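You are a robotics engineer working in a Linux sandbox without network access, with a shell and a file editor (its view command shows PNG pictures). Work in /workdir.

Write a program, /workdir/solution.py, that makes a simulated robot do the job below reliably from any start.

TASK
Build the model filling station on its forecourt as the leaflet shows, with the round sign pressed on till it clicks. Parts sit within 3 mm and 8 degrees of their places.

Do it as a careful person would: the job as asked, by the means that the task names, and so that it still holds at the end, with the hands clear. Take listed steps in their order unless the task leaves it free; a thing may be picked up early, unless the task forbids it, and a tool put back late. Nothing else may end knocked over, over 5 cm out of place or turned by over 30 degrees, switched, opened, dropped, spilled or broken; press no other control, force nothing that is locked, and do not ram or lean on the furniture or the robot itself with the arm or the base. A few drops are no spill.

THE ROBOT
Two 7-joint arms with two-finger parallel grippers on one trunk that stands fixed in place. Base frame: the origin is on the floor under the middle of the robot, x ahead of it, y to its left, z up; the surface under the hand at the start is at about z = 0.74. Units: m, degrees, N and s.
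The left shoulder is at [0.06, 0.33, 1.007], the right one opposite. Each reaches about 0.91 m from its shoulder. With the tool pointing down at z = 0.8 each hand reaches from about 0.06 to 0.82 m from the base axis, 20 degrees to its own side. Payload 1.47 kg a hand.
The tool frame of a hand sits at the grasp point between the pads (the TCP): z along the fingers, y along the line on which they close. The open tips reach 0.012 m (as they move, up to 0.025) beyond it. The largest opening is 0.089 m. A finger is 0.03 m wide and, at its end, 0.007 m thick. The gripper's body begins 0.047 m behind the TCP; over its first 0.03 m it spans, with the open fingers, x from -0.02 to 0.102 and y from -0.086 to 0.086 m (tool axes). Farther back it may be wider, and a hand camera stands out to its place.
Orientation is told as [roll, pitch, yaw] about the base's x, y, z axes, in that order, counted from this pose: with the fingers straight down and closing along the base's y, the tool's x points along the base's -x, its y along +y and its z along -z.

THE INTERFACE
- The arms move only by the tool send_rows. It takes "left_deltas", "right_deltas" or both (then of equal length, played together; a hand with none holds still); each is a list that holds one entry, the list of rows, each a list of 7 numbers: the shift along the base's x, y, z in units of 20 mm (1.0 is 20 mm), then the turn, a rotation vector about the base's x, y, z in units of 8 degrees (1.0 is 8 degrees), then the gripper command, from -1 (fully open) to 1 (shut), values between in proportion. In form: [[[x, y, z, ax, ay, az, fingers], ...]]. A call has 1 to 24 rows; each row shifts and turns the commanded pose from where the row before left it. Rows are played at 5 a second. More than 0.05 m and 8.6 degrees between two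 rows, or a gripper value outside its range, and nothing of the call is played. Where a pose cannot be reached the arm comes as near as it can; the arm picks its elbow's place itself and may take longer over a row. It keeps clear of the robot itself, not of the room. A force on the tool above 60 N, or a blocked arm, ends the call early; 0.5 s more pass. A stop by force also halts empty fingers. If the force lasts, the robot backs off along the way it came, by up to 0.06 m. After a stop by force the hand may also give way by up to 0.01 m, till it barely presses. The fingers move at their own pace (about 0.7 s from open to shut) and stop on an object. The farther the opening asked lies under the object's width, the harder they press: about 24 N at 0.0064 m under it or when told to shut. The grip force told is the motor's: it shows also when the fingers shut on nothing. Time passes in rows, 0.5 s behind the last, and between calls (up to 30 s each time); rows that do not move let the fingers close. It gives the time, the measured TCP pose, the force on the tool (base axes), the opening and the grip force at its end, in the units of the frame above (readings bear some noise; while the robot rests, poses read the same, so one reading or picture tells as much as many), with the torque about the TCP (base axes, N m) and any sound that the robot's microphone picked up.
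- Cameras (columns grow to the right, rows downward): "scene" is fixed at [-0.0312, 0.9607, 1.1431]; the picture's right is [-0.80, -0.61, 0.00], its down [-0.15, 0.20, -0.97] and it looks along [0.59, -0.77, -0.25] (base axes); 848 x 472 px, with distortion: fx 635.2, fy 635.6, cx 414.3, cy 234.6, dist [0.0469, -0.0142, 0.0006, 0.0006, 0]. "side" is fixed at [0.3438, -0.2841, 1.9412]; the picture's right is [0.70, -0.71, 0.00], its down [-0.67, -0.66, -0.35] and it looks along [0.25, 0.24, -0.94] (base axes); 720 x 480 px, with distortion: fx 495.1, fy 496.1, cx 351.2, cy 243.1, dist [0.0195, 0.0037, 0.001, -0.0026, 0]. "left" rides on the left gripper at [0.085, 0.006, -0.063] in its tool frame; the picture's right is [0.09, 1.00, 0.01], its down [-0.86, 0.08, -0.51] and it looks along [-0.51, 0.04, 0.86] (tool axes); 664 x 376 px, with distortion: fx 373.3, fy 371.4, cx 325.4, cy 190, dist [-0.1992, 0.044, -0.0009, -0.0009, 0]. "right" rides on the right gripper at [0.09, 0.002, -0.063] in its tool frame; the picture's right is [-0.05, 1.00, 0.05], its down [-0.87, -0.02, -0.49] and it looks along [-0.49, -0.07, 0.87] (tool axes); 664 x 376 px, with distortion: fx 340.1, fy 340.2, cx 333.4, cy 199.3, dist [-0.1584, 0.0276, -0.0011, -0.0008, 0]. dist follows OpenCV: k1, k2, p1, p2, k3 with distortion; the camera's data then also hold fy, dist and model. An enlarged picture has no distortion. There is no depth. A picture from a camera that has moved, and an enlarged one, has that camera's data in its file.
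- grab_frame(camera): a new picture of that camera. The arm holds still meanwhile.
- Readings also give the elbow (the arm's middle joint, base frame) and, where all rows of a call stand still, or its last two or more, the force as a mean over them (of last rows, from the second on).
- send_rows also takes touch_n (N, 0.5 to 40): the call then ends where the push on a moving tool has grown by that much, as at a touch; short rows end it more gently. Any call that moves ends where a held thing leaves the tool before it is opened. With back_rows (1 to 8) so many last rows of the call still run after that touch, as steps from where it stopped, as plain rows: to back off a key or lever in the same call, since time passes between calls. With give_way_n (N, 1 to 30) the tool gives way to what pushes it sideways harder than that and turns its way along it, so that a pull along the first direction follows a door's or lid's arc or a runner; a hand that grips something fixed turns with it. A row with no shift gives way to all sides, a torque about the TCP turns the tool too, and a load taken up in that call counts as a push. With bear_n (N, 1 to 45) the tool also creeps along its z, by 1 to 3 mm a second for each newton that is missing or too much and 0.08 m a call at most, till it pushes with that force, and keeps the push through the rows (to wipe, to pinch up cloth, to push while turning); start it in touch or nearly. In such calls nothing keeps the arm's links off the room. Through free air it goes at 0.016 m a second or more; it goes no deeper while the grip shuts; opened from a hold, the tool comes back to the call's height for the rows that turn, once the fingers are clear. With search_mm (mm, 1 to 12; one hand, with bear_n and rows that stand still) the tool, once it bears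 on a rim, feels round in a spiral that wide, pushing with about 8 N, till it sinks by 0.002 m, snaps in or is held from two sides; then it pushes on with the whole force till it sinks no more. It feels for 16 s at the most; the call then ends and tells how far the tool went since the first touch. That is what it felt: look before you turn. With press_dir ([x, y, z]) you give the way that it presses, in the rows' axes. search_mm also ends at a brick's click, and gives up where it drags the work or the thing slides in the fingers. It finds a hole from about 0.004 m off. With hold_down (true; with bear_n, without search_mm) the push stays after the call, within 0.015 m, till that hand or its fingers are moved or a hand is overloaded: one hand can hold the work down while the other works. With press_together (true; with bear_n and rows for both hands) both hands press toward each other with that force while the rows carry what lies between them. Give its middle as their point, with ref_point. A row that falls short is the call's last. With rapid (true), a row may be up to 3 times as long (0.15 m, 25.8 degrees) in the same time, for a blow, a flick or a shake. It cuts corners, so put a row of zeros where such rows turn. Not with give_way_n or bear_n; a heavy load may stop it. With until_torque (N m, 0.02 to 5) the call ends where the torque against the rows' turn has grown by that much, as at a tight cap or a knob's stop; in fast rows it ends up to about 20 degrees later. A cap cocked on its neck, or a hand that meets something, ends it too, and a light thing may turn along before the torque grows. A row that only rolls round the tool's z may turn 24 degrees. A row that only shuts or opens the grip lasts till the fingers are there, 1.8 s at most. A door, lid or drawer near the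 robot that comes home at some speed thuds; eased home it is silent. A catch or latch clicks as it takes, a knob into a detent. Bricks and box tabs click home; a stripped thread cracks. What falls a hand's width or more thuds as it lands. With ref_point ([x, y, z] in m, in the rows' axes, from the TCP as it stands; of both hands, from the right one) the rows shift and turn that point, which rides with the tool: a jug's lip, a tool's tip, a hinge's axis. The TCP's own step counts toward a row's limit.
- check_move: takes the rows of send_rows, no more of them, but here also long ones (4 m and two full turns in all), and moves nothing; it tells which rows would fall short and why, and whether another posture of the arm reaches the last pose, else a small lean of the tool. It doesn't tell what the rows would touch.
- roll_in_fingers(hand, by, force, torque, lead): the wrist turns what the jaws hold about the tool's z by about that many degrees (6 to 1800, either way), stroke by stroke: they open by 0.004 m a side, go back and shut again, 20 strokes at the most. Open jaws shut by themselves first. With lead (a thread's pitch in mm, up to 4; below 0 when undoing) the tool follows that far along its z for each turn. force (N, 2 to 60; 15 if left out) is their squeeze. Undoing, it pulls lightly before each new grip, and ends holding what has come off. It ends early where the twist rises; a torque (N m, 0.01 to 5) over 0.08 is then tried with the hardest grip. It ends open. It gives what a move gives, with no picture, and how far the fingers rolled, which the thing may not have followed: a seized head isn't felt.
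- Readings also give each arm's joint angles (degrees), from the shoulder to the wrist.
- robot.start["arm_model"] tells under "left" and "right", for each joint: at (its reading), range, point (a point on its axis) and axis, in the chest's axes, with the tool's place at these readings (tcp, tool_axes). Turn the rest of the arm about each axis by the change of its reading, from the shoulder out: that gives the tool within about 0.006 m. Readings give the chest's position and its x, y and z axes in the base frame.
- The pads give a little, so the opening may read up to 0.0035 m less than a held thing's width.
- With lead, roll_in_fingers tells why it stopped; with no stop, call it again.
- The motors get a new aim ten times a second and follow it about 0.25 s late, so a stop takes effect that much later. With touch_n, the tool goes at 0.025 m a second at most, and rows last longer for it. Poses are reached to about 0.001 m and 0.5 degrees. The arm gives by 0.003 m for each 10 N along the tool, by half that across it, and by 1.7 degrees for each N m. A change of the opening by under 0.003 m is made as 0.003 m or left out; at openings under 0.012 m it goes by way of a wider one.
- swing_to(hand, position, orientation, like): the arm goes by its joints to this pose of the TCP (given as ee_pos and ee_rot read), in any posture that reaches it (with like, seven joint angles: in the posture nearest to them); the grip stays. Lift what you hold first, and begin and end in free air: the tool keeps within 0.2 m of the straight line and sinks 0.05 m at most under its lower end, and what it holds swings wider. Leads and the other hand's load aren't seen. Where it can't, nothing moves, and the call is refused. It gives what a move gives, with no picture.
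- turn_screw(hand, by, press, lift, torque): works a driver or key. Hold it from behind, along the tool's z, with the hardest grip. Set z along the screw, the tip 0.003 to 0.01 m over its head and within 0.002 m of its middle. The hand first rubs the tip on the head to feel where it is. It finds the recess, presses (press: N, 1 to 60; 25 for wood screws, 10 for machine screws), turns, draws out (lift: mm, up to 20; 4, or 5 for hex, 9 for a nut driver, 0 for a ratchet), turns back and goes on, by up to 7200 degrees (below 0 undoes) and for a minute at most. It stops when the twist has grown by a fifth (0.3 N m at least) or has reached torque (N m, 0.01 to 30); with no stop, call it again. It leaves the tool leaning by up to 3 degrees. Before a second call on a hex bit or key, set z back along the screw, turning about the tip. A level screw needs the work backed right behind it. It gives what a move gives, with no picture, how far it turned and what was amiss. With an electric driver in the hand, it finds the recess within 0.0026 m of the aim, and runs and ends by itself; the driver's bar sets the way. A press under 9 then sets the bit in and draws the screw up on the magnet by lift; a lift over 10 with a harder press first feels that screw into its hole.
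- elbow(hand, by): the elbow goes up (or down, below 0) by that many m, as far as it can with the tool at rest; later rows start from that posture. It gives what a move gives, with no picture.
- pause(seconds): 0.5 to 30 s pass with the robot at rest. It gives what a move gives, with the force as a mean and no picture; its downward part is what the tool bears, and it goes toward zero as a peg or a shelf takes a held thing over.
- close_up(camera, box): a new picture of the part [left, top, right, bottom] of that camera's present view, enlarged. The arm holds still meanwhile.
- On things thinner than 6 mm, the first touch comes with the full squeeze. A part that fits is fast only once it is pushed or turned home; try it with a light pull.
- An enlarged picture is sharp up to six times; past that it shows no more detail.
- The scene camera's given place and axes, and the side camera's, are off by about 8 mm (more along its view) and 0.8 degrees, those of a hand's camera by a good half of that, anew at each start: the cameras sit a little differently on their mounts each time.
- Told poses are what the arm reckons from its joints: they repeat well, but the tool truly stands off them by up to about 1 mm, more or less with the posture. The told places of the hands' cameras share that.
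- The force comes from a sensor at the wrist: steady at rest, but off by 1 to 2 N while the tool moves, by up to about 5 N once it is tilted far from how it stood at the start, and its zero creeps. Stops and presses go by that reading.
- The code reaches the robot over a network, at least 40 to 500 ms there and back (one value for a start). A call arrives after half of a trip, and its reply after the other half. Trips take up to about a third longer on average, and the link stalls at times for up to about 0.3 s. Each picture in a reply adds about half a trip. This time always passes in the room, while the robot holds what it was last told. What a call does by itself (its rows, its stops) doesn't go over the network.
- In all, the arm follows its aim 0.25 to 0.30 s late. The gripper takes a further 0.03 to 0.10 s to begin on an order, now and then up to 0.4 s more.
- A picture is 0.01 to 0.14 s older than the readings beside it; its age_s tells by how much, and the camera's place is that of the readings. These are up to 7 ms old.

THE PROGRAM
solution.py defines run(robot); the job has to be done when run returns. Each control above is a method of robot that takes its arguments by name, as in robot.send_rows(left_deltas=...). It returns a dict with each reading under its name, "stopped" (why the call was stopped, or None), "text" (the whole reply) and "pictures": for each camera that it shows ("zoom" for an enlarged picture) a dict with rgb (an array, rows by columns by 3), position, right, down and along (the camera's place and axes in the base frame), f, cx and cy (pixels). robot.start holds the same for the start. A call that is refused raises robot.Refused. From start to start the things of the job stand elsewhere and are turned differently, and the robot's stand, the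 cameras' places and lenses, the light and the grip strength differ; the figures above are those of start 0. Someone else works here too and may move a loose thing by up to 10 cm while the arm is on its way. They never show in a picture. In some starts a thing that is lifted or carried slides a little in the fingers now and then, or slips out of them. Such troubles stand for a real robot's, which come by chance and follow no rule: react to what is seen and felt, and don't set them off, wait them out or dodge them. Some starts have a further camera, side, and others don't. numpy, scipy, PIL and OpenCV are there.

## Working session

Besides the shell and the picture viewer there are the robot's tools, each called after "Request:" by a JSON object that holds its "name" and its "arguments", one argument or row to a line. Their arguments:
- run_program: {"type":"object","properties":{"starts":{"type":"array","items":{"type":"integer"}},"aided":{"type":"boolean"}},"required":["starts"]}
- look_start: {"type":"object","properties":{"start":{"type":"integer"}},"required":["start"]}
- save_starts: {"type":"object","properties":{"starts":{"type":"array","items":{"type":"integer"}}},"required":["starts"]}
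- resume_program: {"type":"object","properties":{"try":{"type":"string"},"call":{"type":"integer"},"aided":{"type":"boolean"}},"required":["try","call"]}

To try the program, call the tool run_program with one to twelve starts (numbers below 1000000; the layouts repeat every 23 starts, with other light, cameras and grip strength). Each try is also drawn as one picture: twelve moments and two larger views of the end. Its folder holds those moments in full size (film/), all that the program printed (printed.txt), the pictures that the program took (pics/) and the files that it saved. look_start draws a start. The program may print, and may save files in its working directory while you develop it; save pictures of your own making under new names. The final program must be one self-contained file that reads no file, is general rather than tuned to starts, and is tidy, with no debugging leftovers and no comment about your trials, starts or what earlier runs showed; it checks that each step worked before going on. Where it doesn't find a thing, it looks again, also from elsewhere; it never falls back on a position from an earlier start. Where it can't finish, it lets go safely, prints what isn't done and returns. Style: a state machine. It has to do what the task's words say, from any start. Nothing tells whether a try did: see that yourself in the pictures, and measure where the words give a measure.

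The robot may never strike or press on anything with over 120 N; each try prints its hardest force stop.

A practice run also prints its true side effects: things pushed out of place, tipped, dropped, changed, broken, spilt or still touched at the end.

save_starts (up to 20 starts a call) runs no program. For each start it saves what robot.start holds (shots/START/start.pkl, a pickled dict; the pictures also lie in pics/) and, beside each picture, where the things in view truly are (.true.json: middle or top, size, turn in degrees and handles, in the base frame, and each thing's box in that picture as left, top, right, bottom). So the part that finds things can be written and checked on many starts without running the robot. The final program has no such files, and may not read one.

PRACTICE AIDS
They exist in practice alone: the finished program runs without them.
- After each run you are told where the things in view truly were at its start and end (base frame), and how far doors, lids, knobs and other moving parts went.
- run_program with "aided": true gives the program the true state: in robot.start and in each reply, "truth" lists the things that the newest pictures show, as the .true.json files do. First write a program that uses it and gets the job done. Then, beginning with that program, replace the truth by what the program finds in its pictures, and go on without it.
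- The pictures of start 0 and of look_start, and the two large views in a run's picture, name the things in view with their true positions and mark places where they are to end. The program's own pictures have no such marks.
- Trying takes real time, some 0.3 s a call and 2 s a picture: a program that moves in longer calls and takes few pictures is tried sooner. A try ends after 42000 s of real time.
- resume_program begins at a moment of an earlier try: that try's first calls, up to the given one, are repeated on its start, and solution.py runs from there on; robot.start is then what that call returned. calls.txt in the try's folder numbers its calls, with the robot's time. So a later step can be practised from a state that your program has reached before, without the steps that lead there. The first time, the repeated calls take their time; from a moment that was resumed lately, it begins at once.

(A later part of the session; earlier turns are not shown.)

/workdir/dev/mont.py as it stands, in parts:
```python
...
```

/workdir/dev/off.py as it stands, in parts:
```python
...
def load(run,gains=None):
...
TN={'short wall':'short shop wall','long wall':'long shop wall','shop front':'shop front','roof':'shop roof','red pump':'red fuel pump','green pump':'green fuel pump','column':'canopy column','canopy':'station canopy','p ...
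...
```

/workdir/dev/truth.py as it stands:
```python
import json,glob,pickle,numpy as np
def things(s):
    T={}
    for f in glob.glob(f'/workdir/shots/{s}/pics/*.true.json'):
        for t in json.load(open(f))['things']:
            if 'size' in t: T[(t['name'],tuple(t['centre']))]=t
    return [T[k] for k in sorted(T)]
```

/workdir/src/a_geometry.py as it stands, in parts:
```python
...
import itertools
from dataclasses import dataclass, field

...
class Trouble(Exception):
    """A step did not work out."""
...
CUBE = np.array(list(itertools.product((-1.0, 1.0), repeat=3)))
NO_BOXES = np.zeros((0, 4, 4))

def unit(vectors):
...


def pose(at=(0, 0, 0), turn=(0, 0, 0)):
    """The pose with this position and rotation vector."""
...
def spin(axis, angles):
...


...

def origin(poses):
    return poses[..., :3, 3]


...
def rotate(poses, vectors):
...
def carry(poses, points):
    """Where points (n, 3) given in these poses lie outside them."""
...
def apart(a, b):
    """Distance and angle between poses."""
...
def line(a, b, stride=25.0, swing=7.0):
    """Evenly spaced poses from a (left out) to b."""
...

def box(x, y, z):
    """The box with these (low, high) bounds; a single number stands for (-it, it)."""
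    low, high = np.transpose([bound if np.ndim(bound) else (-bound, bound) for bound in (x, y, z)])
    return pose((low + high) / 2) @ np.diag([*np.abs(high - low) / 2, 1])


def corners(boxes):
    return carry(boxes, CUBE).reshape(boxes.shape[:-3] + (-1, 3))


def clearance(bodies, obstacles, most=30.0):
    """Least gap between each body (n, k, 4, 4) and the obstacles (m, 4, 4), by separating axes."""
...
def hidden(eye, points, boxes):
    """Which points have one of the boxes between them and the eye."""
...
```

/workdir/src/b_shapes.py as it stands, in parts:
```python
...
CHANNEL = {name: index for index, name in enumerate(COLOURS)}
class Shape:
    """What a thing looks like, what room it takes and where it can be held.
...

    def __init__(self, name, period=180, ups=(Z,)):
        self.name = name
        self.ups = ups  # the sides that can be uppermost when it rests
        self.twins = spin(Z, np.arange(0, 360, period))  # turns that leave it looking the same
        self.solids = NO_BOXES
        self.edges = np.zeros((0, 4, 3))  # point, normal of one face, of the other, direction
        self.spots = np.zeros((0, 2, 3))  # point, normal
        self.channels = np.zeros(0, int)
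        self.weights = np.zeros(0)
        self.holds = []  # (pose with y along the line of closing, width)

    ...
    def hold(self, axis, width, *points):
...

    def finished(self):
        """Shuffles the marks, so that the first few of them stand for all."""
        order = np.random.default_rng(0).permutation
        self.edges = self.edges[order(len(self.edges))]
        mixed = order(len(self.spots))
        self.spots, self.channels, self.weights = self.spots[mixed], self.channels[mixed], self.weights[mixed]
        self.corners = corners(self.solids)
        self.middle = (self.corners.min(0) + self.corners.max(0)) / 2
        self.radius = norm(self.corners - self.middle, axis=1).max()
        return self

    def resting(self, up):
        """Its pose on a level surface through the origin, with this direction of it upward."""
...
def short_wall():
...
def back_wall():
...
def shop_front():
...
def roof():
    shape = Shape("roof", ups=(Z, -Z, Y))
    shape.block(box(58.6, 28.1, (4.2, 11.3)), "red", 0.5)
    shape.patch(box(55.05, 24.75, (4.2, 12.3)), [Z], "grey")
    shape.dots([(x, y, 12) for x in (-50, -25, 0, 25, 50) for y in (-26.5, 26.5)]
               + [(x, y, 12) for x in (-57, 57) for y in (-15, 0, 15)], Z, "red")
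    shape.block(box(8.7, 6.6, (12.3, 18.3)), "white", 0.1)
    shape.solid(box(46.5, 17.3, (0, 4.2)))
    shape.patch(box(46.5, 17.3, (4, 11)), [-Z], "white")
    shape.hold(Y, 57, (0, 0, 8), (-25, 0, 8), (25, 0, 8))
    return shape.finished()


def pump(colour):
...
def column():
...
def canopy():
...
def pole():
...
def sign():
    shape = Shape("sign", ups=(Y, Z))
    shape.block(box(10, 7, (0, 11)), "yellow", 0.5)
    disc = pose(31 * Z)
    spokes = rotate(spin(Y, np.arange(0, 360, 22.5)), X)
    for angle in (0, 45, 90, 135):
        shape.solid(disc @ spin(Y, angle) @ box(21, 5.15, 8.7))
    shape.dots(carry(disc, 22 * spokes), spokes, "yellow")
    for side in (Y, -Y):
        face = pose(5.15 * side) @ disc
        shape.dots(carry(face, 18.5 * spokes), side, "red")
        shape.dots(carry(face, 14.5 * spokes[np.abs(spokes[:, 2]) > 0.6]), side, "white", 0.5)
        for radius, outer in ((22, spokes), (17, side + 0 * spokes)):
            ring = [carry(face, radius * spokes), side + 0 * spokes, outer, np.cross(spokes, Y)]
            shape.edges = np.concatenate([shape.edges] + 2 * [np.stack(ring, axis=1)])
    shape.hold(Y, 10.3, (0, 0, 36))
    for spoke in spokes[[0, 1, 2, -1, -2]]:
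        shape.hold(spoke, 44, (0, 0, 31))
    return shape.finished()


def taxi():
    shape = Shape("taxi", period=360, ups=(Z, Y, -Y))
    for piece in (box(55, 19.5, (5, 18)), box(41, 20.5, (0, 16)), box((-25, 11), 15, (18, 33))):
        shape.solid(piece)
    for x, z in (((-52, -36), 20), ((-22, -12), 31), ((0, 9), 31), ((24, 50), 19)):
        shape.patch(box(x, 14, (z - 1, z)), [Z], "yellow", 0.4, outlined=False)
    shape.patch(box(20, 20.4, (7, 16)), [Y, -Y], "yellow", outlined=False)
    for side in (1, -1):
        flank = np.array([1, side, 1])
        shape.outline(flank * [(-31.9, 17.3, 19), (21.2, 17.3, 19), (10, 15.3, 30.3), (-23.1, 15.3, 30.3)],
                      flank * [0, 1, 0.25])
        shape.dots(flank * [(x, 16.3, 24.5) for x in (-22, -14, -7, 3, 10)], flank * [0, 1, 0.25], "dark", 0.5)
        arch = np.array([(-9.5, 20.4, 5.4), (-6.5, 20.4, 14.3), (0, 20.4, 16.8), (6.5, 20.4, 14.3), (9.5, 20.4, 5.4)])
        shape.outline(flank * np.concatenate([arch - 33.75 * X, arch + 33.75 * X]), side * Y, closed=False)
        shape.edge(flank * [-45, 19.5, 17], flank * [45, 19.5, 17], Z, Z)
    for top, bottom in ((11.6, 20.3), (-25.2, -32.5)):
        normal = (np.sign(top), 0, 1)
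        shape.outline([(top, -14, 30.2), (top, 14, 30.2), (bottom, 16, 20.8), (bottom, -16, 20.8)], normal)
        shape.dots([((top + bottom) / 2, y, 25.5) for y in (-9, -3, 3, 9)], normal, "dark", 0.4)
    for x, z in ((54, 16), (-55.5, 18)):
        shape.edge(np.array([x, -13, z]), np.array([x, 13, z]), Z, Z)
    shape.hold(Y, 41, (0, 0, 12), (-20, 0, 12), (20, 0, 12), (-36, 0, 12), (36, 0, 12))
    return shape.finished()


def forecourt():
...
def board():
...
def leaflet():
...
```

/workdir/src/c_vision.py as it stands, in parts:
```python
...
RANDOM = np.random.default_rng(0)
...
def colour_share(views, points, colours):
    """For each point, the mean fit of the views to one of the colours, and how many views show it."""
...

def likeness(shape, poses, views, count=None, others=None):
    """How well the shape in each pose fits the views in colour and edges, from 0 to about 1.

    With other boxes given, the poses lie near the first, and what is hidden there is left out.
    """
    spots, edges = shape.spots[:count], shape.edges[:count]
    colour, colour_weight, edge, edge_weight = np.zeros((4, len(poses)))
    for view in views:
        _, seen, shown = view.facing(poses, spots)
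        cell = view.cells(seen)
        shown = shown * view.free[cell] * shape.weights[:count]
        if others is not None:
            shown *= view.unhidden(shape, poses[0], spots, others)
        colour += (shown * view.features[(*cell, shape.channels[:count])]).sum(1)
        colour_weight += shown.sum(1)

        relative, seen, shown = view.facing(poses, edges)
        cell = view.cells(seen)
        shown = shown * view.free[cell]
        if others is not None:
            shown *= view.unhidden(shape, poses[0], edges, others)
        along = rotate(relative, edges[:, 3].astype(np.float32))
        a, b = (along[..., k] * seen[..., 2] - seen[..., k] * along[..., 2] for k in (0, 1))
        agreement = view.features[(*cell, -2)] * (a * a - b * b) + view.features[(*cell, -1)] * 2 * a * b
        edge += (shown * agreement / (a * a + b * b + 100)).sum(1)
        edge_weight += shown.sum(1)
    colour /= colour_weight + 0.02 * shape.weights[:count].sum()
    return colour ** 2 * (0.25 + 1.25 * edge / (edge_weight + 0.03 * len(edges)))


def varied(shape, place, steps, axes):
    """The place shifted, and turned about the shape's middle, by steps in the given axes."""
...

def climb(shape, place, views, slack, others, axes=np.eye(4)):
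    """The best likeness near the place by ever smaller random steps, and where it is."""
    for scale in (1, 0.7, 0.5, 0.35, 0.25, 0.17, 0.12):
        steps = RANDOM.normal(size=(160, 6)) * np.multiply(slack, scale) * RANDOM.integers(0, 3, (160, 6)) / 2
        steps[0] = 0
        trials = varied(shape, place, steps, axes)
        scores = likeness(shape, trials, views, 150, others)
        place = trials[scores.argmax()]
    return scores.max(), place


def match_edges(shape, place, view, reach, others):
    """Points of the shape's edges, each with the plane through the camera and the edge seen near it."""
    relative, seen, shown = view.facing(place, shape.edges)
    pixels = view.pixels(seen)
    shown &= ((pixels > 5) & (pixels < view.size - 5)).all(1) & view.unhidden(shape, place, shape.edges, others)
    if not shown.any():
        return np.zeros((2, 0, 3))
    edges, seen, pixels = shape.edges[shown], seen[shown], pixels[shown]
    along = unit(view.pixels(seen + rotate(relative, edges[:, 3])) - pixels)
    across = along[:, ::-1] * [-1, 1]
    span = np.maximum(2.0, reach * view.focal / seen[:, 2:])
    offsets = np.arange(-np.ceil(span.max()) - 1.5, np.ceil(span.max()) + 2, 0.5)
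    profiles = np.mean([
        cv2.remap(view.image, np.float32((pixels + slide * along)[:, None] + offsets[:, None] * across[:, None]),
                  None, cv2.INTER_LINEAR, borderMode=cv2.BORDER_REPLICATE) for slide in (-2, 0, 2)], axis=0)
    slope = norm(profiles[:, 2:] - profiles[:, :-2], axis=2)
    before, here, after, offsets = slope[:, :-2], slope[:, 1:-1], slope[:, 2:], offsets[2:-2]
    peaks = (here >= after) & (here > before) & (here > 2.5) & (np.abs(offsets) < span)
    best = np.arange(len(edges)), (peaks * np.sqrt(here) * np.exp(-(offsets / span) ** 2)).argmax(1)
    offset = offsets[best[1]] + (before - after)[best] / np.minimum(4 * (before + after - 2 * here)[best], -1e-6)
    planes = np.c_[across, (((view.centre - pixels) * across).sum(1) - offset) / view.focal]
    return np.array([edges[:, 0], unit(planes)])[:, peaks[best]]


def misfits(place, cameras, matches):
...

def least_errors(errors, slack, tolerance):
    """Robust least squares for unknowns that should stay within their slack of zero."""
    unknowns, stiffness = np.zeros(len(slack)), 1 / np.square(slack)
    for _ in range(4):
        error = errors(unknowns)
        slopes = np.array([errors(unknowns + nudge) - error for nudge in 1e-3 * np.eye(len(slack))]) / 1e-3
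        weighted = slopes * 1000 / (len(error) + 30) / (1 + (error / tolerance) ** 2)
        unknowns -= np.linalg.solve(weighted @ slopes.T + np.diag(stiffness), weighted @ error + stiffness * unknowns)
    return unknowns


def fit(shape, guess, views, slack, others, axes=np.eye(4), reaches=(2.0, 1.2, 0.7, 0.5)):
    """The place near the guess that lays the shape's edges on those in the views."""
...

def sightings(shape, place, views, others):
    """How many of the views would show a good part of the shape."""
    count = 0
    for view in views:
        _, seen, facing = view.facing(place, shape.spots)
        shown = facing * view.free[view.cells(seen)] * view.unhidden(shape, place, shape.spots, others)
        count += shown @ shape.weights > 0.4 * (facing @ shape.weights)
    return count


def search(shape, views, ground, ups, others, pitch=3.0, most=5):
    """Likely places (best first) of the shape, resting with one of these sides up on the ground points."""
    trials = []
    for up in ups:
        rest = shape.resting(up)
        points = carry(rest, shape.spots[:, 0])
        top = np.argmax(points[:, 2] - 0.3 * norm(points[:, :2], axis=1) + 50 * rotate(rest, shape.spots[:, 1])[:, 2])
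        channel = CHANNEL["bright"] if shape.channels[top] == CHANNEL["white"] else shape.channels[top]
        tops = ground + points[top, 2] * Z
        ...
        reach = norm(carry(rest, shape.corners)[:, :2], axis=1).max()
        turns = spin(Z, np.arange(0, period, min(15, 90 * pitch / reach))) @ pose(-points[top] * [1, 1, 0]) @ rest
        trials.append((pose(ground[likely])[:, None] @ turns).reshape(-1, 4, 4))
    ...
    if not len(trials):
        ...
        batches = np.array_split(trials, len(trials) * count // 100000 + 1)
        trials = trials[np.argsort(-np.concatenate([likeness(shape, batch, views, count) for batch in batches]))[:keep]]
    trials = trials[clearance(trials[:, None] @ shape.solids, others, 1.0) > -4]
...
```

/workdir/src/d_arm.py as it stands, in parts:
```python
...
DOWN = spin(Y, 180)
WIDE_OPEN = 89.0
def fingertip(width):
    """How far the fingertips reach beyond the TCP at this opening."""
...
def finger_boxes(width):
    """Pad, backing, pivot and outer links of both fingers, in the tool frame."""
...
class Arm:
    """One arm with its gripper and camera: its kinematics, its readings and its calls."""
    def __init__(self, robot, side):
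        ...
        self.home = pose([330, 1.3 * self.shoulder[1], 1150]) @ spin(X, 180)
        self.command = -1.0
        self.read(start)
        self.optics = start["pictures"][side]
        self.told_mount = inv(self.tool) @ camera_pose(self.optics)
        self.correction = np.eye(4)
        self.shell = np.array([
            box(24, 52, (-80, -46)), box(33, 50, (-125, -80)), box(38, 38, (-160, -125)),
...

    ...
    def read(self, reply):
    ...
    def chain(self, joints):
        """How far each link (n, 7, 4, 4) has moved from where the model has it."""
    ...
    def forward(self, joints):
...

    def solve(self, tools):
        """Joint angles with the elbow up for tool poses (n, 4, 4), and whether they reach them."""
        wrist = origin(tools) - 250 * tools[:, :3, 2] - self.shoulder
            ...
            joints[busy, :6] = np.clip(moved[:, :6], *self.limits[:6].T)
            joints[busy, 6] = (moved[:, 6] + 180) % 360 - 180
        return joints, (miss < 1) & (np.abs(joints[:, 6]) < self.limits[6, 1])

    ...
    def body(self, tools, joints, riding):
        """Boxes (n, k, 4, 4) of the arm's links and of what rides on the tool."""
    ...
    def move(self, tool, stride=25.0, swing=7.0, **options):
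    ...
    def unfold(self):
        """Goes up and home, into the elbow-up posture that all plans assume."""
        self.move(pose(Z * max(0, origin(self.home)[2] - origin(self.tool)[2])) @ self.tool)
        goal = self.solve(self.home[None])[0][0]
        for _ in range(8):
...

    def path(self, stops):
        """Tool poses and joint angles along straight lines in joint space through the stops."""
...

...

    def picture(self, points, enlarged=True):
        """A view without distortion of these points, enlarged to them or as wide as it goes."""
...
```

```bash
cd /workdir && python3 - <<'E'
s=open('src/c_vision.py').read()
# one locate() in place of climb() and fit()
a=s.index('def climb('); b=s.index('def match_edges(')
s=s[:a]+s[b:]
a=s.index('def least_errors('); b=s.index('def sightings(')
s=s[:a]+'''def least_errors(errors, unknowns, slack, tolerance):
    """Robust least squares for unknowns that should stay within their slack of zero."""
    stiffness = 1 / np.square(slack)
    for _ in range(4):
        error = errors(unknowns)
        slopes = np.array([errors(unknowns + nudge) - error for nudge in 1e-3 * np.eye(len(slack))]) / 1e-3
        weighted = slopes * 1000 / (len(error) + 30) / (1 + (error / tolerance) ** 2)
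        unknowns = unknowns - np.linalg.solve(weighted @ slopes.T + np.diag(stiffness),
                                              weighted @ error + stiffness * unknowns)
    return unknowns


def locate(shape, guess, views, slack, others, axes=BASE):
    """How well the shape fits the views within about the slack of the guess, and where.

    Ever smaller random steps find its colours, then its edges are laid on those in the pictures.
    """
    step, cameras = np.zeros(6), [view.camera for view in views]
    for scale in (1, 0.7, 0.5, 0.35, 0.25, 0.17, 0.12):
        steps = step + RANDOM.normal(size=(160, 6)) * slack * RANDOM.integers(0, 3, (160, 6)) * scale / 2
        steps[0] = step
        scores = likeness(shape, varied(shape, guess, steps, axes), views, others, 150)
        step = steps[np.argmax(scores / (1 + 0.005 * np.square(steps / slack).sum(1)))]
    for reach in (2.0, 1.2, 0.7, 0.5):
        matches = [match_edges(shape, varied(shape, guess, step, axes), view, reach, others) for view in views]
        step = least_errors(lambda step: misfits(varied(shape, guess, step, axes), cameras, matches),
                            step, slack, 0.35 * reach)
    place = varied(shape, guess, step, axes)
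    return likeness(shape, place[None], views, others)[0], place


'''+s[b:]
s=s.replace("def likeness(shape, poses, views, count=None, others=None):","def likeness(shape, poses, views, others=None, count=None):")
s=s.replace("likeness(shape, batch, views, count)","likeness(shape, batch, views, count=count)")
s=s.replace('''    colour /= colour_weight + 0.02 * shape.weights[:count].sum()
    return colour ** 2 * (0.25 + 1.25 * edge / (edge_weight + 0.03 * len(edges)))''','''    colour /= colour_weight + 0.03 * shape.weights[:count].sum()
    return colour ** 1.5 * (0.1 + 1.4 * edge / (edge_weight + 0.05 * len(edges)))''')
a=s.index('def search(')
s=s[:a]+'''def layings(shape, up, views, ground, others, pitch):
    """Poses of the shape, at rest on the ground points, that put one of its upper marks on its colour."""
    rest = shape.resting(up)
    marks, upward = carry(rest, shape.spots[:, 0]), rotate(rest, shape.spots[:, 1])[:, 2] > 0.3
    period = 360 / len(shape.twins) if abs(up[2]) == 1 else 360
    reach = norm(carry(rest, shape.corners)[:, :2], axis=1).max()
    turns = spin(Z, np.arange(0, period, min(15, 90 * pitch / reach)))
    for channel in set(shape.channels[upward]):
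        choice = marks[upward & (shape.channels == channel)]
        mark = choice[norm(choice - 100 * Z, axis=1).argmin()]
        tops = ground + mark[2] * Z
        share, count = colour_share(views, tops, [CHANNEL["bright"] if channel == CHANNEL["white"] else channel])
        likely = np.nonzero((share > 0.25) & (count >= min(2, len(views))))[0]
        likely = likely[np.argsort(-share[likely] * count[likely] ** 0.25)[:8000]]
        likely = likely[clearance(pose(tops[likely])[:, None], others, 1.0) > 0][:1200]
        yield (pose(ground[likely])[:, None] @ turns @ pose(-mark * [1, 1, 0]) @ rest).reshape(-1, 4, 4)


def search(shape, views, ground, ups, others, pitch=3.0):
    """The few likeliest places of the shape, resting with one of these sides up on the ground points."""
    trials = np.concatenate([poses for up in ups for poses in layings(shape, up, views, ground, others, pitch)])
    for count, keep in ((14, 10000), (40, 1500), (150, 1500)) if len(trials) else ():
        batches = np.array_split(trials, len(trials) * count // 100000 + 1)
        scores = np.concatenate([likeness(shape, batch, views, count=count) for batch in batches])
        trials = trials[np.argsort(-scores)[:keep]]
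    trials = trials[clearance(trials[:, None] @ shape.solids, others, 1.0) > -4]
    places = []
    while len(trials) and len(places) < 6:
        places.append(trials[0])
        distance = norm(carry(trials, shape.middle) - carry(trials[0], shape.middle), axis=-1)[:, 0]
        angle = apart(trials[:, None], trials[0] @ shape.twins)[1].min(1)
        trials = trials[(distance > 4 * pitch) | (angle > 40)]
    return places
'''
open('src/c_vision.py','w').write(s)

s=open('src/a_geometry.py').read()
s=s.replace("NO_BOXES = np.zeros((0, 4, 4))","BASE = np.eye(4)\nNO_BOXES = np.zeros((0, 4, 4))")
s=s.replace("from dataclasses import dataclass, field","from dataclasses import dataclass")
s=s.replace('''def box(x, y, z):''','''def lattice(xs, ys, zs):
    return np.stack(np.meshgrid(xs, ys, zs), axis=-1).reshape(-1, 3).astype(float)


def box(x, y, z):''')
s=s.replace('''def corners(boxes):''','''def grown(boxes, margin):
    size = norm(boxes[..., :3, :3], axis=-2)
    return boxes * np.concatenate([1 + margin / size, np.ones_like(size[..., :1])], axis=-1)[..., None, :]


def inside(points, boxes):
    """Which of the points lie in one of the boxes."""
    return (np.abs(carry(inv(boxes), points)).max(-1) < 1).any(0)


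def corners(boxes):''')
s=s.replace('''def origin(poses):''','''def levelled(place):
    return pose(origin(place), Z * np.degrees(np.arctan2(place[1, 0], place[0, 0])))


def angle_between(a, b):
    return np.degrees(np.arccos(np.clip((a * b).sum(-1), -1, 1)))


def origin(poses):''')
open('src/a_geometry.py','w').write(s)

s=open('src/b_shapes.py').read()
s=s.replace('''    def __init__(self, name, period=180, ups=(Z,)):
        self.name = name
        self.ups = ups  # the sides that can be uppermost when it rests
''','''    def __init__(self, name, period=180, ups=(Z,), play=0.5):
        self.name = name
        self.ups = ups  # the sides that can be uppermost when it rests, the usual one first
        self.play = play  # how far askew it can sit between the pads
''')
s=s.replace('Shape("sign", ups=(Y, Z))','Shape("sign", ups=(Y, Z), play=4)').replace('ups=(Z, Y, -Y))','ups=(Z, Y, -Y), play=2)')
s=s.replace('''    def finished(self):''','''    def join(self, other, place):
        """Takes in another shape that stands at this place."""
        def moved(marks):
            return rotate(place, marks) + np.outer(np.arange(marks.shape[1]) == 0, origin(place))

        self.solids = np.concatenate([self.solids, place @ other.solids])
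        self.edges = np.concatenate([self.edges, moved(other.edges)])
        self.spots = np.concatenate([self.spots, moved(other.spots)])
        self.channels = np.r_[self.channels, other.channels]
        self.weights = np.r_[self.weights, 0.1 * other.weights]

    def finished(self):''')
s=s.replace("shape.hold(Y, 57, (0, 0, 8), (-25, 0, 8), (25, 0, 8))","shape.hold(Y, 57, (0, 0, 6), (-25, 0, 6), (25, 0, 6))")
s+='''

@dataclass(eq=False)
class Step:
    """A step of the leaflet: the part, its pose on the forecourt, and how it goes in."""
    shape: Shape
    goal: np.ndarray
    depth: float  # of its seat
    lead: tuple = (0, 0)  # the corner of its foot that is leaned into a tight socket first
    clicks: bool = False

    @property
    def side(self):
        return np.array([*self.lead, 0.0])

    def entering(self, outward, height, lean=1.0):
        """Its pose over the goal, leaned toward the leading corner and shifted that way."""
        half = np.diag(self.shape.solids[0])[:3]
        tilt = lean * self.side * np.minimum(4, np.degrees(1 / half))
        corner = self.side * half
        return pose(corner + outward * self.side + height * Z, np.cross(Z, tilt)) @ pose(-corner)


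SHORT_WALL, COLUMN = short_wall(), column()
STEPS = [
    Step(SHORT_WALL, pose((31, 58, -10), 90 * Z), 10, (0, 1)),
    Step(SHORT_WALL, pose((133, 58, -10), 90 * Z), 10, (0, -1)),
    Step(back_wall(), pose((82, 80, -10)), 10, (1, 1)),
    Step(shop_front(), pose((82, 36, -10)), 10, (1, -1)),
    Step(roof(), pose((82, 58, 62)), 4),
    Step(pump("red"), pose((-60, -12, -4)), 8, (-1, -1)),
    Step(pump("green"), pose((-20, -12, -4)), 8, (1, -1)),
    Step(COLUMN, pose((-100, -12, -10)), 14, (-1, -1)),
    Step(COLUMN, pose((20, -12, -10)), 14, (1, -1)),
    Step(canopy(), pose((-40, -12, 86)), 5),
    Step(pole(), pose((118, -62, -10)), 10, (1, -1)),
    Step(sign(), pose((118, -62, 84)), 6, clicks=True),
    Step(taxi(), pose((-40, -66, 0)), 2),
]
'''
open('src/b_shapes.py','w').write(s)
E
cat > src/e_scene.py <<'E'


# ---------------------------------------------------------------------------- the scene

TABLE_HEIGHT = 740.0  # roughly; the pictures tell it exactly
RECOGNISED = 0.27  # likeness from which a thing counts as seen
AT_REST = (2.5, 2.5, 1.5, 2, 2, 5)  # slack of a part that rests where it was found


@dataclass(eq=False)
class Thing:
    shape: Shape
    place: np.ndarray

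    @property
    def boxes(self):
        return self.place @ self.shape.solids

    @property
    def middle(self):
        return carry(self.place, self.shape.middle)[0]


def boxes_of(things):
    return np.concatenate([NO_BOXES] + [thing.boxes for thing in things])


def find(shape, views, ground, others, pitch, slack):
    """The thing of this shape that stands somewhere on the ground points."""
    found = [locate(shape, place, views, slack, others)
             for place in search(shape, views, ground, shape.ups, others, pitch)]
    score, place = max(found, key=lambda pair: pair[0], default=(0, None))
    if score < RECOGNISED:
        raise Trouble(f"the {shape.name} is not to be seen")
    return Thing(shape, levelled(place))


class Scene:
    """What stands where: the station as far as it is built, the loose parts and everything else."""

    def __init__(self, views):
        table = lattice(np.arange(200, 1150, 8), np.arange(-750, 750, 8), [TABLE_HEIGHT])
        self.station = find(forecourt(), views, table + 8 * Z, NO_BOXES, 8, (10, 10, 12, 1, 1, 3))
        guess = self.station.place @ pose((0, 30, -24))
        self.board = Thing(board(), levelled(locate(board(), guess, views, (9, 9, 0.1, 0.1, 0.1, 1), NO_BOXES)[1]))
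        table[:, 2] = origin(self.board.place)[2]
        self.leaflet = find(leaflet(), views, table[::2], self.station.boxes, 12, (20, 20, 3, 0.1, 0.1, 4))
        self.built, self.loose, self.clutter = [], [], NO_BOXES

    def level_with_station(self):
        """Takes the height of the board and the table from the forecourt that rests on them."""
        self.board.place[2, 3] = origin(self.station.place)[2] - 24

    @property
    def floor(self):
        return np.concatenate([self.board.boxes, [self.board.place @ box(800, 500, (-40, 0))]])

    def obstacles(self, *without):
        things = [thing for thing in (self.station, self.leaflet, *self.loose) if thing not in without]
        return boxes_of(things)

    def ground(self, points):
        """The points, let down onto the forecourt, the board or the table."""
        points = points * [1, 1, 0] + origin(self.board.place)[2] * Z
        for surface, height in ((self.board.boxes, 8), (self.station.boxes[:1], 16)):
            points[inside(points + Z, surface), 2] += height
        return points

    def area(self, pitch):
        """Ground points wherever a part can be."""
        return self.ground(carry(self.board.place, lattice(np.arange(-540, 540, pitch), np.arange(-380, 260, pitch), [0])))

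    def goal(self, step):
        return self.station.place @ step.goal

    def set_built(self, steps):
        self.built, self.station.shape = steps, forecourt()
        for step in steps:
            self.station.shape.join(step.shape, step.goal)
        self.station.shape.finished()

    def missing(self):
        """The shapes of the parts that are neither built in nor known to lie somewhere."""
        shapes = [step.shape for step in STEPS if step not in self.built]
        for thing in self.loose:
            shapes.remove(thing.shape)
        return shapes

    def adopt(self, guesses, views):
        """Takes the guesses that fit best for missing parts, as long as they leave each other room."""
        others = self.obstacles()
        found = [(*locate(shape, place, views, AT_REST, others), shape) for shape, place in guesses]
        for score, place, shape in sorted(found, key=lambda entry: -entry[0]):
            thing = Thing(shape, place)
            if (score > RECOGNISED and shape in self.missing()
                    and clearance(thing.boxes[None], self.obstacles())[0] > -3):
                self.loose.append(thing)

    def review(self, views):
        """Checks the parts that the views show well, and seeks the missing ones; large ones come first."""
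        ground = self.area(3)
        on_forecourt = ground[:, 2] > origin(self.board.place)[2] + 12
        shapes = sorted(dict.fromkeys(step.shape for step in STEPS), key=lambda shape: -shape.radius)
        kinds = [list(alike) for _, alike in itertools.groupby(shapes, lambda shape: shape.radius)]
        for alike in kinds:
            shown = [thing for thing in self.loose if thing.shape in alike
                     and sightings(thing.shape, thing.place, views, self.obstacles(thing)) >= 2]
            self.loose = [thing for thing in self.loose if thing not in shown]
            self.adopt([(shape, varied(shape, thing.place, np.r_[0, 0, 0, turn * Z], BASE))
                        for thing in shown for shape in alike if shape in self.missing()
                        for turn in (0, 90, 180, 270)[:4 // len(shape.twins)]], views)
            self.adopt([(shape, place) for shape in alike if shape in self.missing()
                        for place in search(shape, views, ground[~on_forecourt], shape.ups[:1], self.obstacles())], views)
        for alike in kinds:
            self.adopt([(shape, place) for shape in alike if shape in self.missing()
                        for place in search(shape, views, ground, shape.ups, self.obstacles())], views)

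    def map_clutter(self, views):
        """Finds the wooden holders on the board, and what lies heaped on the table around it."""
        known = grown(self.obstacles(), 4)
        cells = self.area(5)
        cells = cells[inside(cells - Z, grown(self.board.boxes, [-8, -8, 0]))] + 7 * Z
        share, count = colour_share(views, cells, [CHANNEL["wood"]])
        holders = pose(cells[(share > 0.45) & (count >= 2) & ~inside(cells, known)]) @ box(3.5, 3.5, (-7, 5))

        cells = self.area(30)
        cells = cells[~inside(cells - Z, grown(np.concatenate([self.board.boxes, known]), 20))]
        heights, standing = np.zeros(len(cells)), np.ones(len(cells), bool)
        for height in (10, 40, 70, 100):
            share, count = colour_share(views, cells + height * Z, [CHANNEL["table"], CHANNEL["grey"]])
            standing &= (share < 0.3) & (count >= 2)
            heights[standing] = height + 25
        heaps = [pose(cell) @ box(20, 20, (0, height)) for cell, height in zip(cells, heights) if height]
        self.clutter = np.array([*holders, *heaps]).reshape(-1, 4, 4)
E
python3 - <<'E'
import pickle
s=pickle.load(open('/workdir/shots/0/start.pkl','rb')); print(s['arm_model']['left']['range'], s.keys())
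E
```

```text
[[-175.0, 175.0], [-116.0, 118.0], [-175.0, 175.0], [-3.0, 181.0], [-175.0, 175.0], [-95.0, 178.0], [-175.0, 175.0]] dict_keys(['stopped', 'text', 'time_s', 'left_ee_pos', 'left_ee_rot', 'left_force', 'left_ft_torque', 'left_grip_width', 'left_finger_force', 'left_joint angles', 'left_elbow', 'right_ee_pos', 'right_ee_rot', 'right_force', 'right_ft_torque', 'right_grip_width', 'right_finger_force', 'right_joint angles', 'right_elbow', 'chest position', 'chest axes', 'pictures', 'arm_model'])
```

```bash
cd /workdir && python3 - <<'E'
s=open('src/d_arm.py').read()
s=s.replace('''        self.correction = np.eye(4)
''','''        self.correction = BASE  # from the camera's told pose to its true one
        self.gains = np.ones(3)  # for its white balance
''')
s=s.replace('''    def solve(self, tools):
        """Joint angles with the elbow up for tool poses (n, 4, 4), and whether they reach them."""''','''    def solve(self, tools, roll=0.0):
        """Joint angles with the elbow up for tool poses (n, 4, 4), and whether they reach them.

        The last joint stays within half a turn of the given roll.
        """''')
s=s.replace("joints[busy, 6] = (moved[:, 6] + 180) % 360 - 180","joints[busy, 6] = (moved[:, 6] - roll + 180) % 360 - 180 + roll")
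a=s.index('    def path(self'); b=s.index('    def picture(')
s=s[:a]+'''    def raise_elbow(self):
        """Brings the elbow back up if it has drifted from where the plans have it."""
        postures = np.array([self.joints, self.solve(self.tool[None])[0][0]])
        actual, planned = carry(self.chain(postures)[:, 3], self.pivots[3])[:, 0]
        if norm(actual - planned) > 50:
            self.read(self.robot.elbow(hand=self.side, by=0.3))

    def passes(self, tools, riding, obstacles):
        """Whether the tool can go through these neighbouring poses without touching anything."""
        joints, reached = self.solve(tools)
        return (reached.all() and np.ptp(joints[:, 6]) < 90
                and clearance(self.body(tools, joints, riding), obstacles, 5.0).min() > 1.2)

    def path(self, stops, stride):
        """Tool poses and joint angles along straight lines in joint space through the stops."""
        joints = [stops[:1]]
        for a, b in zip(stops, stops[1:]):
            tools = self.forward(np.linspace(a, b, 9))
            distance, angle = apart(tools[:-1], tools[1:])
            count = int(8 * max(distance.max() / stride, angle.max() / 7)) + 1
            joints.append(np.linspace(a, b, count + 1)[1:])
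        joints = np.concatenate(joints)
        return self.forward(joints), joints

    def route(self, goal, riding, obstacles, start=None):
        """Tool poses that lead to the goal clear of the obstacles, or None: out, across and in."""
        ends = np.array([self.tool if start is None else start, goal])
        first = self.solve(ends[:1], self.joints[6] if start is None else 0)[0][0]
        (last,), (reached,) = self.solve(ends[1:])
        gaps = clearance(self.body(ends, np.array([first, last]), riding), obstacles)

        def free(stops):
            tools, joints = self.path(stops, 14)
            distances = norm(origin(tools)[:, None] - origin(ends), axis=-1)
            needed = (gaps - 0.3 * np.abs(gaps) - 0.5 + 0.1 * distances).min(1).clip(max=16)
            return (clearance(self.body(tools, joints, riding), obstacles, 17.0) > needed).all()

        def ways_out(end, joints):
            yield [joints]
            for direction in (Z, -end[:3, 2], Z - 0.5 * unit((origin(end) - self.shoulder) * [1, 1, 0])):
                stops = [joints]
                for stop, fine in zip(*self.solve(pose(np.outer([35, 80, 140, 220], direction)) @ end, joints[6])):
                    if not (fine and free([stops[-1], stop])):
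                        break
                    stops = stops + [stop]
                    yield stops

        if not reached:
            return None
        pairs = itertools.product(ways_out(ends[0], first), ways_out(goal, last))
        pairs = sorted(pairs, key=lambda pair: len(pair[0] + pair[1]))
        for between, (out, back) in itertools.product(([], list(self.solve(self.home[None])[0])), pairs):
            across = [out[-1], *between, back[-1]]
            if free(across):
                legs = [self.path(*leg)[0] for leg in ((out, 14), (across, 28), (back[::-1], 14))]
                return np.concatenate([legs[0], legs[0][-1:], legs[1], legs[1][-1:], legs[2], [goal]])
        return None

'''+s[b:]
s=s.replace('''    def picture(self, points, enlarged=True):''','''    def picture(self, points, enlarged=False):''')
s=s.replace('''        """Goes up and home, into the elbow-up posture that all plans assume."""
        self.move(pose(Z * max(0, origin(self.home)[2] - origin(self.tool)[2])) @ self.tool)
''','''        """Goes home, into the elbow-up posture that all plans assume."""
''')
s=s.replace("        self.command = -1.0\n","        self.command = -1.0\n        self.load = NO_BOXES  # what it holds, in the tool frame\n")
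s=s.replace('''    def boxes(self):
        return self.body(self.tool[None], self.joints[None], self.hand(self.width))[0]''','''    @property
    def riding(self):
        return np.concatenate([self.hand(self.width), self.load])

    @property
    def boxes(self):
        return self.body(self.tool[None], self.joints[None], self.riding)[0]''')
open('src/d_arm.py','w').write(s)
E
cat > src/f_plan.py <<'E'


# ---------------------------------------------------------------------------- planning

TAKING, LETTING_GO = 16.0, 8.0  # how much wider than the part the fingers open
HOVER = pose(-60 * Z)  # from a grasp back to where the hand waits and looks
LIFT = pose(22 * Z)  # frees a part from its holder


class Grasps:
    """The ways to hold a shape: the tool's poses in its frame, their widths and their merits."""

    def __init__(self, shape, shell):
        turns = (spin(Y, np.arange(0, 360, 15))[:, None] @ spin(Z, [0, 180])).reshape(-1, 1, 4, 4)
        self.shell, found = shell, []
        for hold, width in shape.holds:
            tip = fingertip(width)
            tools = (hold @ turns @ pose(lattice([-11, 0, 11], [0], np.array([3, 9, 18]) - tip))).reshape(-1, 4, 4)
            hand = np.concatenate([finger_boxes(width + 3), grown(shell, 3)])
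            tools = tools[clearance(tools[:, None] @ hand, shape.solids, 1.0) > 0.3]
            pad = lattice(np.arange(-14, 15, 2), [width / 2 - 1.5], tip - np.arange(1, 40, 2))
            touching = inside(carry(tools, pad).reshape(-1, 3), shape.solids).reshape(len(tools), -1).mean(1)
            merits = 2.5 * np.sqrt(touching) + 0.005 * hold[2, 3] - 0.01 * abs(hold[0, 3])
            found.append((tools, np.full(len(tools), width), np.where(touching > 0.03, merits, -np.inf)))
        self.tools, self.widths, self.merits = (np.concatenate(column) for column in zip(*found))

    def hands(self, chosen, opening):
        """Boxes of the hand, in the shape's frame, as it opens this much wider than the part."""
        widths, which = np.unique(self.widths[chosen], return_inverse=True)
        hands = np.array([np.concatenate([finger_boxes(width)[::5], finger_boxes(min(width + opening, WIDE_OPEN)),
                                          self.shell]) for width in widths])
        return self.tools[chosen, None] @ hands[which]


@dataclass
class Plan:
    """Which arm takes which thing how, and where it puts it."""
    arm: Arm
    thing: Thing
    step: Step
    grasp: np.ndarray  # the tool's pose in the thing's frame
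    width: float


class Planner:
    """Finds a grasp that works where a part lies and where it belongs, or a place to regrip it."""

    def __init__(self, arms, scene):
        self.arms, self.scene = arms, scene
        shell = np.concatenate([arms[0].shell, arms[1].shell[-2:-1]])
        self.grasps = {shape: Grasps(shape, shell) for shape in dict.fromkeys(step.shape for step in STEPS)}

    def obstacles(self, thing):
        return np.concatenate([self.scene.obstacles(thing), self.scene.clutter])

    def rate(self, thing, places, chosen, opening):
        """How good the chosen grasps are with the thing at these places, by arm, place and grasp."""
        grasps, obstacles = self.grasps[thing.shape], self.obstacles(thing)
        tools = places[:, None] @ grasps.tools[chosen]
        tilts = angle_between(tools[..., :3, 2], -Z)
        scores = np.full((2, *tilts.shape), -np.inf)
        where = np.argwhere(tilts < 95)
        for batch in np.array_split(where, len(where) // 600 + 1) if len(where) else ():
            hands = places[batch[:, 0], None] @ grasps.hands(chosen[batch[:, 1]], opening)
            aloft = clearance(hands, self.scene.floor, 2.0) > 1.5
            gaps = clearance(hands[aloft], obstacles, 10.0)
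            place, grasp = batch[aloft][gaps > 2].T
            for index, arm in enumerate(self.arms) if len(place) else ():
                joints, reached = arm.solve(tools[place, grasp])
                links = arm.body(tools[place, grasp], joints, NO_BOXES)
                reached &= clearance(links, np.concatenate([self.scene.floor, self.scene.leaflet.boxes]), 9.0) > 8
                ease = np.minimum(joints - arm.limits[:, 0], arm.limits[:, 1] - joints).min(1).clip(max=30) / 30
                camera_tilt = angle_between((tools[place, grasp] @ arm.mount)[:, :3, 2], -Z)
                score = 0.2 * gaps[gaps > 2] + ease - tilts[place, grasp] / 90 - camera_tilt / 120
                scores[index, place, grasp] = np.where(reached, score, -np.inf)
        return scores

    def works(self, plan):
        """Whether every move of the plan is within reach and free."""
        arm, thing, step, grasp = plan.arm, plan.thing, plan.step, plan.grasp
        obstacles = np.concatenate([self.obstacles(thing), self.scene.floor])
        goal, take = self.scene.goal(step), thing.place @ grasp
        over = goal @ step.entering(10, step.depth + 10) @ grasp
        taking, shut = arm.hand(min(plan.width + TAKING, WIDE_OPEN)), arm.hand(plan.width)
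        loaded = np.concatenate([shut, inv(grasp) @ thing.shape.solids])
        return (arm.passes(np.array([take, LIFT @ take, *line(take, take @ HOVER, 12)]), taking, obstacles)
                and arm.passes(np.array([over, goal @ step.entering(0, step.depth) @ grasp, goal @ grasp]), shut, obstacles)
                and arm.passes(line(goal @ grasp, goal @ grasp @ HOVER, 12), arm.hand(plan.width + LETTING_GO), obstacles)
                and clearance((LIFT @ thing.boxes)[None], obstacles)[0] > -2
                and arm.route(take @ HOVER, taking, obstacles, start=arm.home) is not None
                and arm.route(over, loaded, obstacles, start=LIFT @ take) is not None)

    def best(self, thing, scores, steps, chosen):
        """The best plan that works; scores go by arm, twin, step and chosen grasp."""
        grasps, place = self.grasps[thing.shape], thing.place
        scores = scores + RANDOM.normal(0, 0.05, scores.shape)
        for _ in range(40):
            if scores.max() == -np.inf:
                break
            arm, twin, step, grasp = np.unravel_index(scores.argmax(), scores.shape)
            thing.place = place @ thing.shape.twins[twin]
            tool = grasps.tools[chosen[grasp]]
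            plan = Plan(self.arms[arm], thing, steps[step], tool, grasps.widths[chosen[grasp]])
            if self.works(plan):
                return plan
            scores[arm, twin, step] -= 0.6 * (apart(grasps.tools[chosen], tool)[1] < 20)
            scores[arm, twin, step, grasp] = -np.inf
        thing.place = place
        return None

    def resting_places(self, thing):
        """Steps that put the thing down on the emptiest spots of the board."""
        scene = self.scene
        spots = scene.area(20)
        spots = spots[inside(spots - Z, grown(scene.board.boxes, [-25, -25, 0]))]
        rests = np.array([thing.shape.resting(up) for up in thing.shape.ups if up[2] >= 0])
        places = (pose(spots)[:, None, None] @ spin(Z, np.arange(0, 360, 30))[:, None] @ rests).reshape(-1, 4, 4)
        room = clearance(places[:, None] @ thing.shape.solids, self.obstacles(thing), 45.0)
        feet = carry(places, thing.shape.corners) * [1, 1, 0] + (origin(scene.board.place)[2] + 4) * Z
        room[~inside(feet.reshape(-1, 3), grown(scene.board.boxes, 5)).reshape(len(places), -1).all(1)] = 0
        distance = np.min([norm(origin(places) - arm.shoulder, axis=1) for arm in self.arms], axis=0)
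        merit = np.where(room > 12, room - 0.1 * distance + RANDOM.normal(0, 8, len(room)), -np.inf)
        merit = merit.reshape(len(spots), -1)
        order = np.argsort(-merit, axis=0)[:4] * merit.shape[1] + np.arange(merit.shape[1])
        return [Step(thing.shape, inv(scene.station.place) @ places[index], 0)
                for index in order.flat if merit.flat[index] > -np.inf]

    def plan(self, step):
        """A plan that builds in a part for this step, or else one that lays it ready for that."""
        grasps = self.grasps[step.shape]
        things = [thing for thing in self.scene.loose if thing.shape is step.shape]
        usable = np.nonzero(grasps.merits > -np.inf)[0]
        rated = []
        for thing in things:
            putting = self.rate(thing, self.scene.goal(step)[None], usable, LETTING_GO) + grasps.merits[usable]
            taking = self.rate(thing, thing.place @ step.shape.twins, usable, TAKING)
            rated.append((thing, taking, putting))
        for thing, taking, putting in sorted(rated, key=lambda entry: -(entry[1] + entry[2]).max()):
            plan = self.best(thing, (taking + putting)[:, :, None], [step], usable)
            if plan:
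                return plan
        for thing, taking, putting in rated:
            rests = self.resting_places(thing)
            if not rests:
                continue
            places = np.array([self.scene.goal(rest) for rest in rests])
            first, second = (np.argsort(-scores + RANDOM.normal(0, 0.4, len(usable)))[:60]
                             for scores in (taking.max((0, 1)) + grasps.merits[usable], putting.max((0, 1))))
            onward = (self.rate(thing, places, usable[second], TAKING) + putting[:, :, second]).max((0, 2))
            down = self.rate(thing, places, usable[first], LETTING_GO) + grasps.merits[usable[first]] + onward[:, None]
            plan = self.best(thing, taking[:, :, None, first] + down[:, None], rests, usable[first])
            if plan:
                return plan
        raise Trouble(f"there is no way to bring the {step.shape.name} to its place")


def viewpoint_routes(arm, points, distances, obstacles, blockers, earlier, twist):
    """Routes (best first) to camera poses that show the points, from other sides than the earlier ones."""
    middle = points.mean(0)
    tips = [(0, 0), *itertools.product((18, 36, 52, 66), range(0, 360, 30))]
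    sides = np.array([spin(Z, bearing) @ spin(Y, tip) for tip, bearing in tips])
    eyes = (pose(middle) @ sides[:, None] @ pose(np.outer(distances, Z))).reshape(-1, 4, 4)
    covered = np.repeat([hidden(eye, points, blockers).mean() for eye in origin(eyes)], 8)
    cameras = (eyes[:, None] @ spin(Z, np.arange(0, 360, 45)) @ DOWN).reshape(-1, 4, 4)
    tools = cameras @ inv(arm.mount)
    joints, reached = arm.solve(tools)
    cost = (70 * covered + 0.05 * np.abs(joints - arm.joints).max(1) + 0.08 * norm(origin(cameras) - middle, axis=1)
            + 0.5 * (45 - joints[:, 3]).clip(0) + RANDOM.normal(0, 2, len(tools)))
    if earlier:
        cost -= angle_between(cameras[:, None, :3, 2], np.array(earlier)[:, :3, 2]).min(1).clip(max=65)
        cost -= twist * apart(cameras[:, None], np.array(earlier))[1].min(1).clip(max=120)
    else:
        cost += 0.5 * np.abs(angle_between(cameras[:, :3, 2], -Z) - 25)
    order = np.argsort(cost)
    order = order[reached[order]]
    order = order[clearance(arm.body(tools[order], joints[order], arm.riding), obstacles) > 25]
    for index in order[:8]:
        route = arm.route(tools[index], arm.riding, obstacles)
        if route is not None:
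            yield route
E
cat > dev/simscene.py <<'E'
"""truth scenes for offline planning"""
exec(open('/workdir/dev/off.py').read())
SH={s.shape.name:s.shape for s in STEPS}
def true_things(tr):
    out=[]
    for n,sh in SH.items():
        for t in tr:
            if t['name']!=TN[n]: continue
            R=spin(Z,t['yaw']+90*(n=='short wall'))@(spin(X,90) if t['tilt']>45 else BASE)
            out.append(Thing(sh,pose(np.array(t['centre'])*1000)@R@pose(-sh.middle)))
    return out
def truth_scene(s):
    st=pickle.load(open(f'/workdir/shots/{s}/start.pkl','rb')); rob=types.SimpleNamespace(start=st)
    arms=[Arm(rob,h) for h in('left','right')]; tr=things(s); nm={t['name']:t for t in tr}
    if 'plaster forecourt' in nm: f=nm['plaster forecourt']; F=pose(np.array(f['centre'])*1000+[0,0,6],Z*f['yaw'])
    else: return None,None
    sc=Scene.__new__(Scene); sc.station=Thing(forecourt(),F); sc.board=Thing(board(),F@pose((0,30,-24))); sc.leaflet=Thing(leaflet(),F@pose((366,188,-24)))
    sc.built=[]; sc.clutter=NO_BOXES; sc.loose=true_things(tr)
    return sc,arms
E
cat > tmp/p1.py <<'E'
exec(open('/workdir/dev/simscene.py').read())
for s in sys.argv[1:]:
    sc,arms=truth_scene(s)
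    if sc is None: print(s,'no truth'); continue
    t0=time.time(); pl=Planner(arms,sc); out=[f'{s} n={len(sc.loose)}']
    for st in STEPS:
        for k in range(3):
            t0=time.time()
            if not any(t.shape is st.shape for t in sc.loose): out.append(st.shape.name[:5]+':absent'); break
            try: p=pl.plan(st)
            except Trouble as e: out.append(st.shape.name[:5]+':FAIL%.0fs'%(time.time()-t0)); p=None; break
            tl=lambda P:round(angle_between((P@p.grasp)[:3,2],-Z))
            out.append(f"{st.shape.name[:4]}:{p.arm.side[0]}{tl(p.thing.place)}/{tl(sc.goal(p.step))}{'' if p.step is st else 'STAGE'}"+(f"({time.time()-t0:.0f}s)" if time.time()-t0>6 else ''))
            if p.step is st: break
            p.thing.place=sc.goal(p.step)
        ts=[t for t in sc.loose if t.shape is st.shape]
        if ts: sc.loose.remove(p.thing if p and p.thing in ts else ts[0])
        sc.set_built(sc.built+[st])
    print(*out,flush=True)
E
time (python3 tmp/p1.py 0 2 > tmp/o1.txt 2>&1 &  python3 tmp/p1.py 4 13 > tmp/o2.txt 2>&1; wait); cat tmp/o1.txt tmp/o2.txt
```

```text
0 n=13 shor:l15/15 shor:l30/30 long:l60/60 shop:l30/30STAGE shop:l15/15 roof:l15/15 red :r0/0 gree:r0/0 colu:r15/15 colu:r15/15 cano:r0/0 pole:r15/15 sign:r0/90 taxi:r15/15STAGE taxi:l30/30STAGE taxi:l30/30STAGE
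2 n=13 shor:l30/30 shor:l15/15STAGE shor:r0/0 long:l15/15STAGE long:r15/15 shop :FAIL4s roof:FAIL1s red :r15/15 gree:r0/0 colu:r15/15 colu:r0/0 cano:l0/0 pole:r0/0 sign:r0/90 taxi:l75/75
4 no truth
13 n=13 shor:l0/0 shor:l0/0 long:l0/0 shop:l15/15 roof:l30/30 red :l15/15 gree:l0/0 colu:r30/30 colu:r15/15 cano:l0/0 pole:r15/15 sign:r0/90 taxi:l75/75
real	0m40.710s
user	1m11.327s
sys	0m1.224s
```

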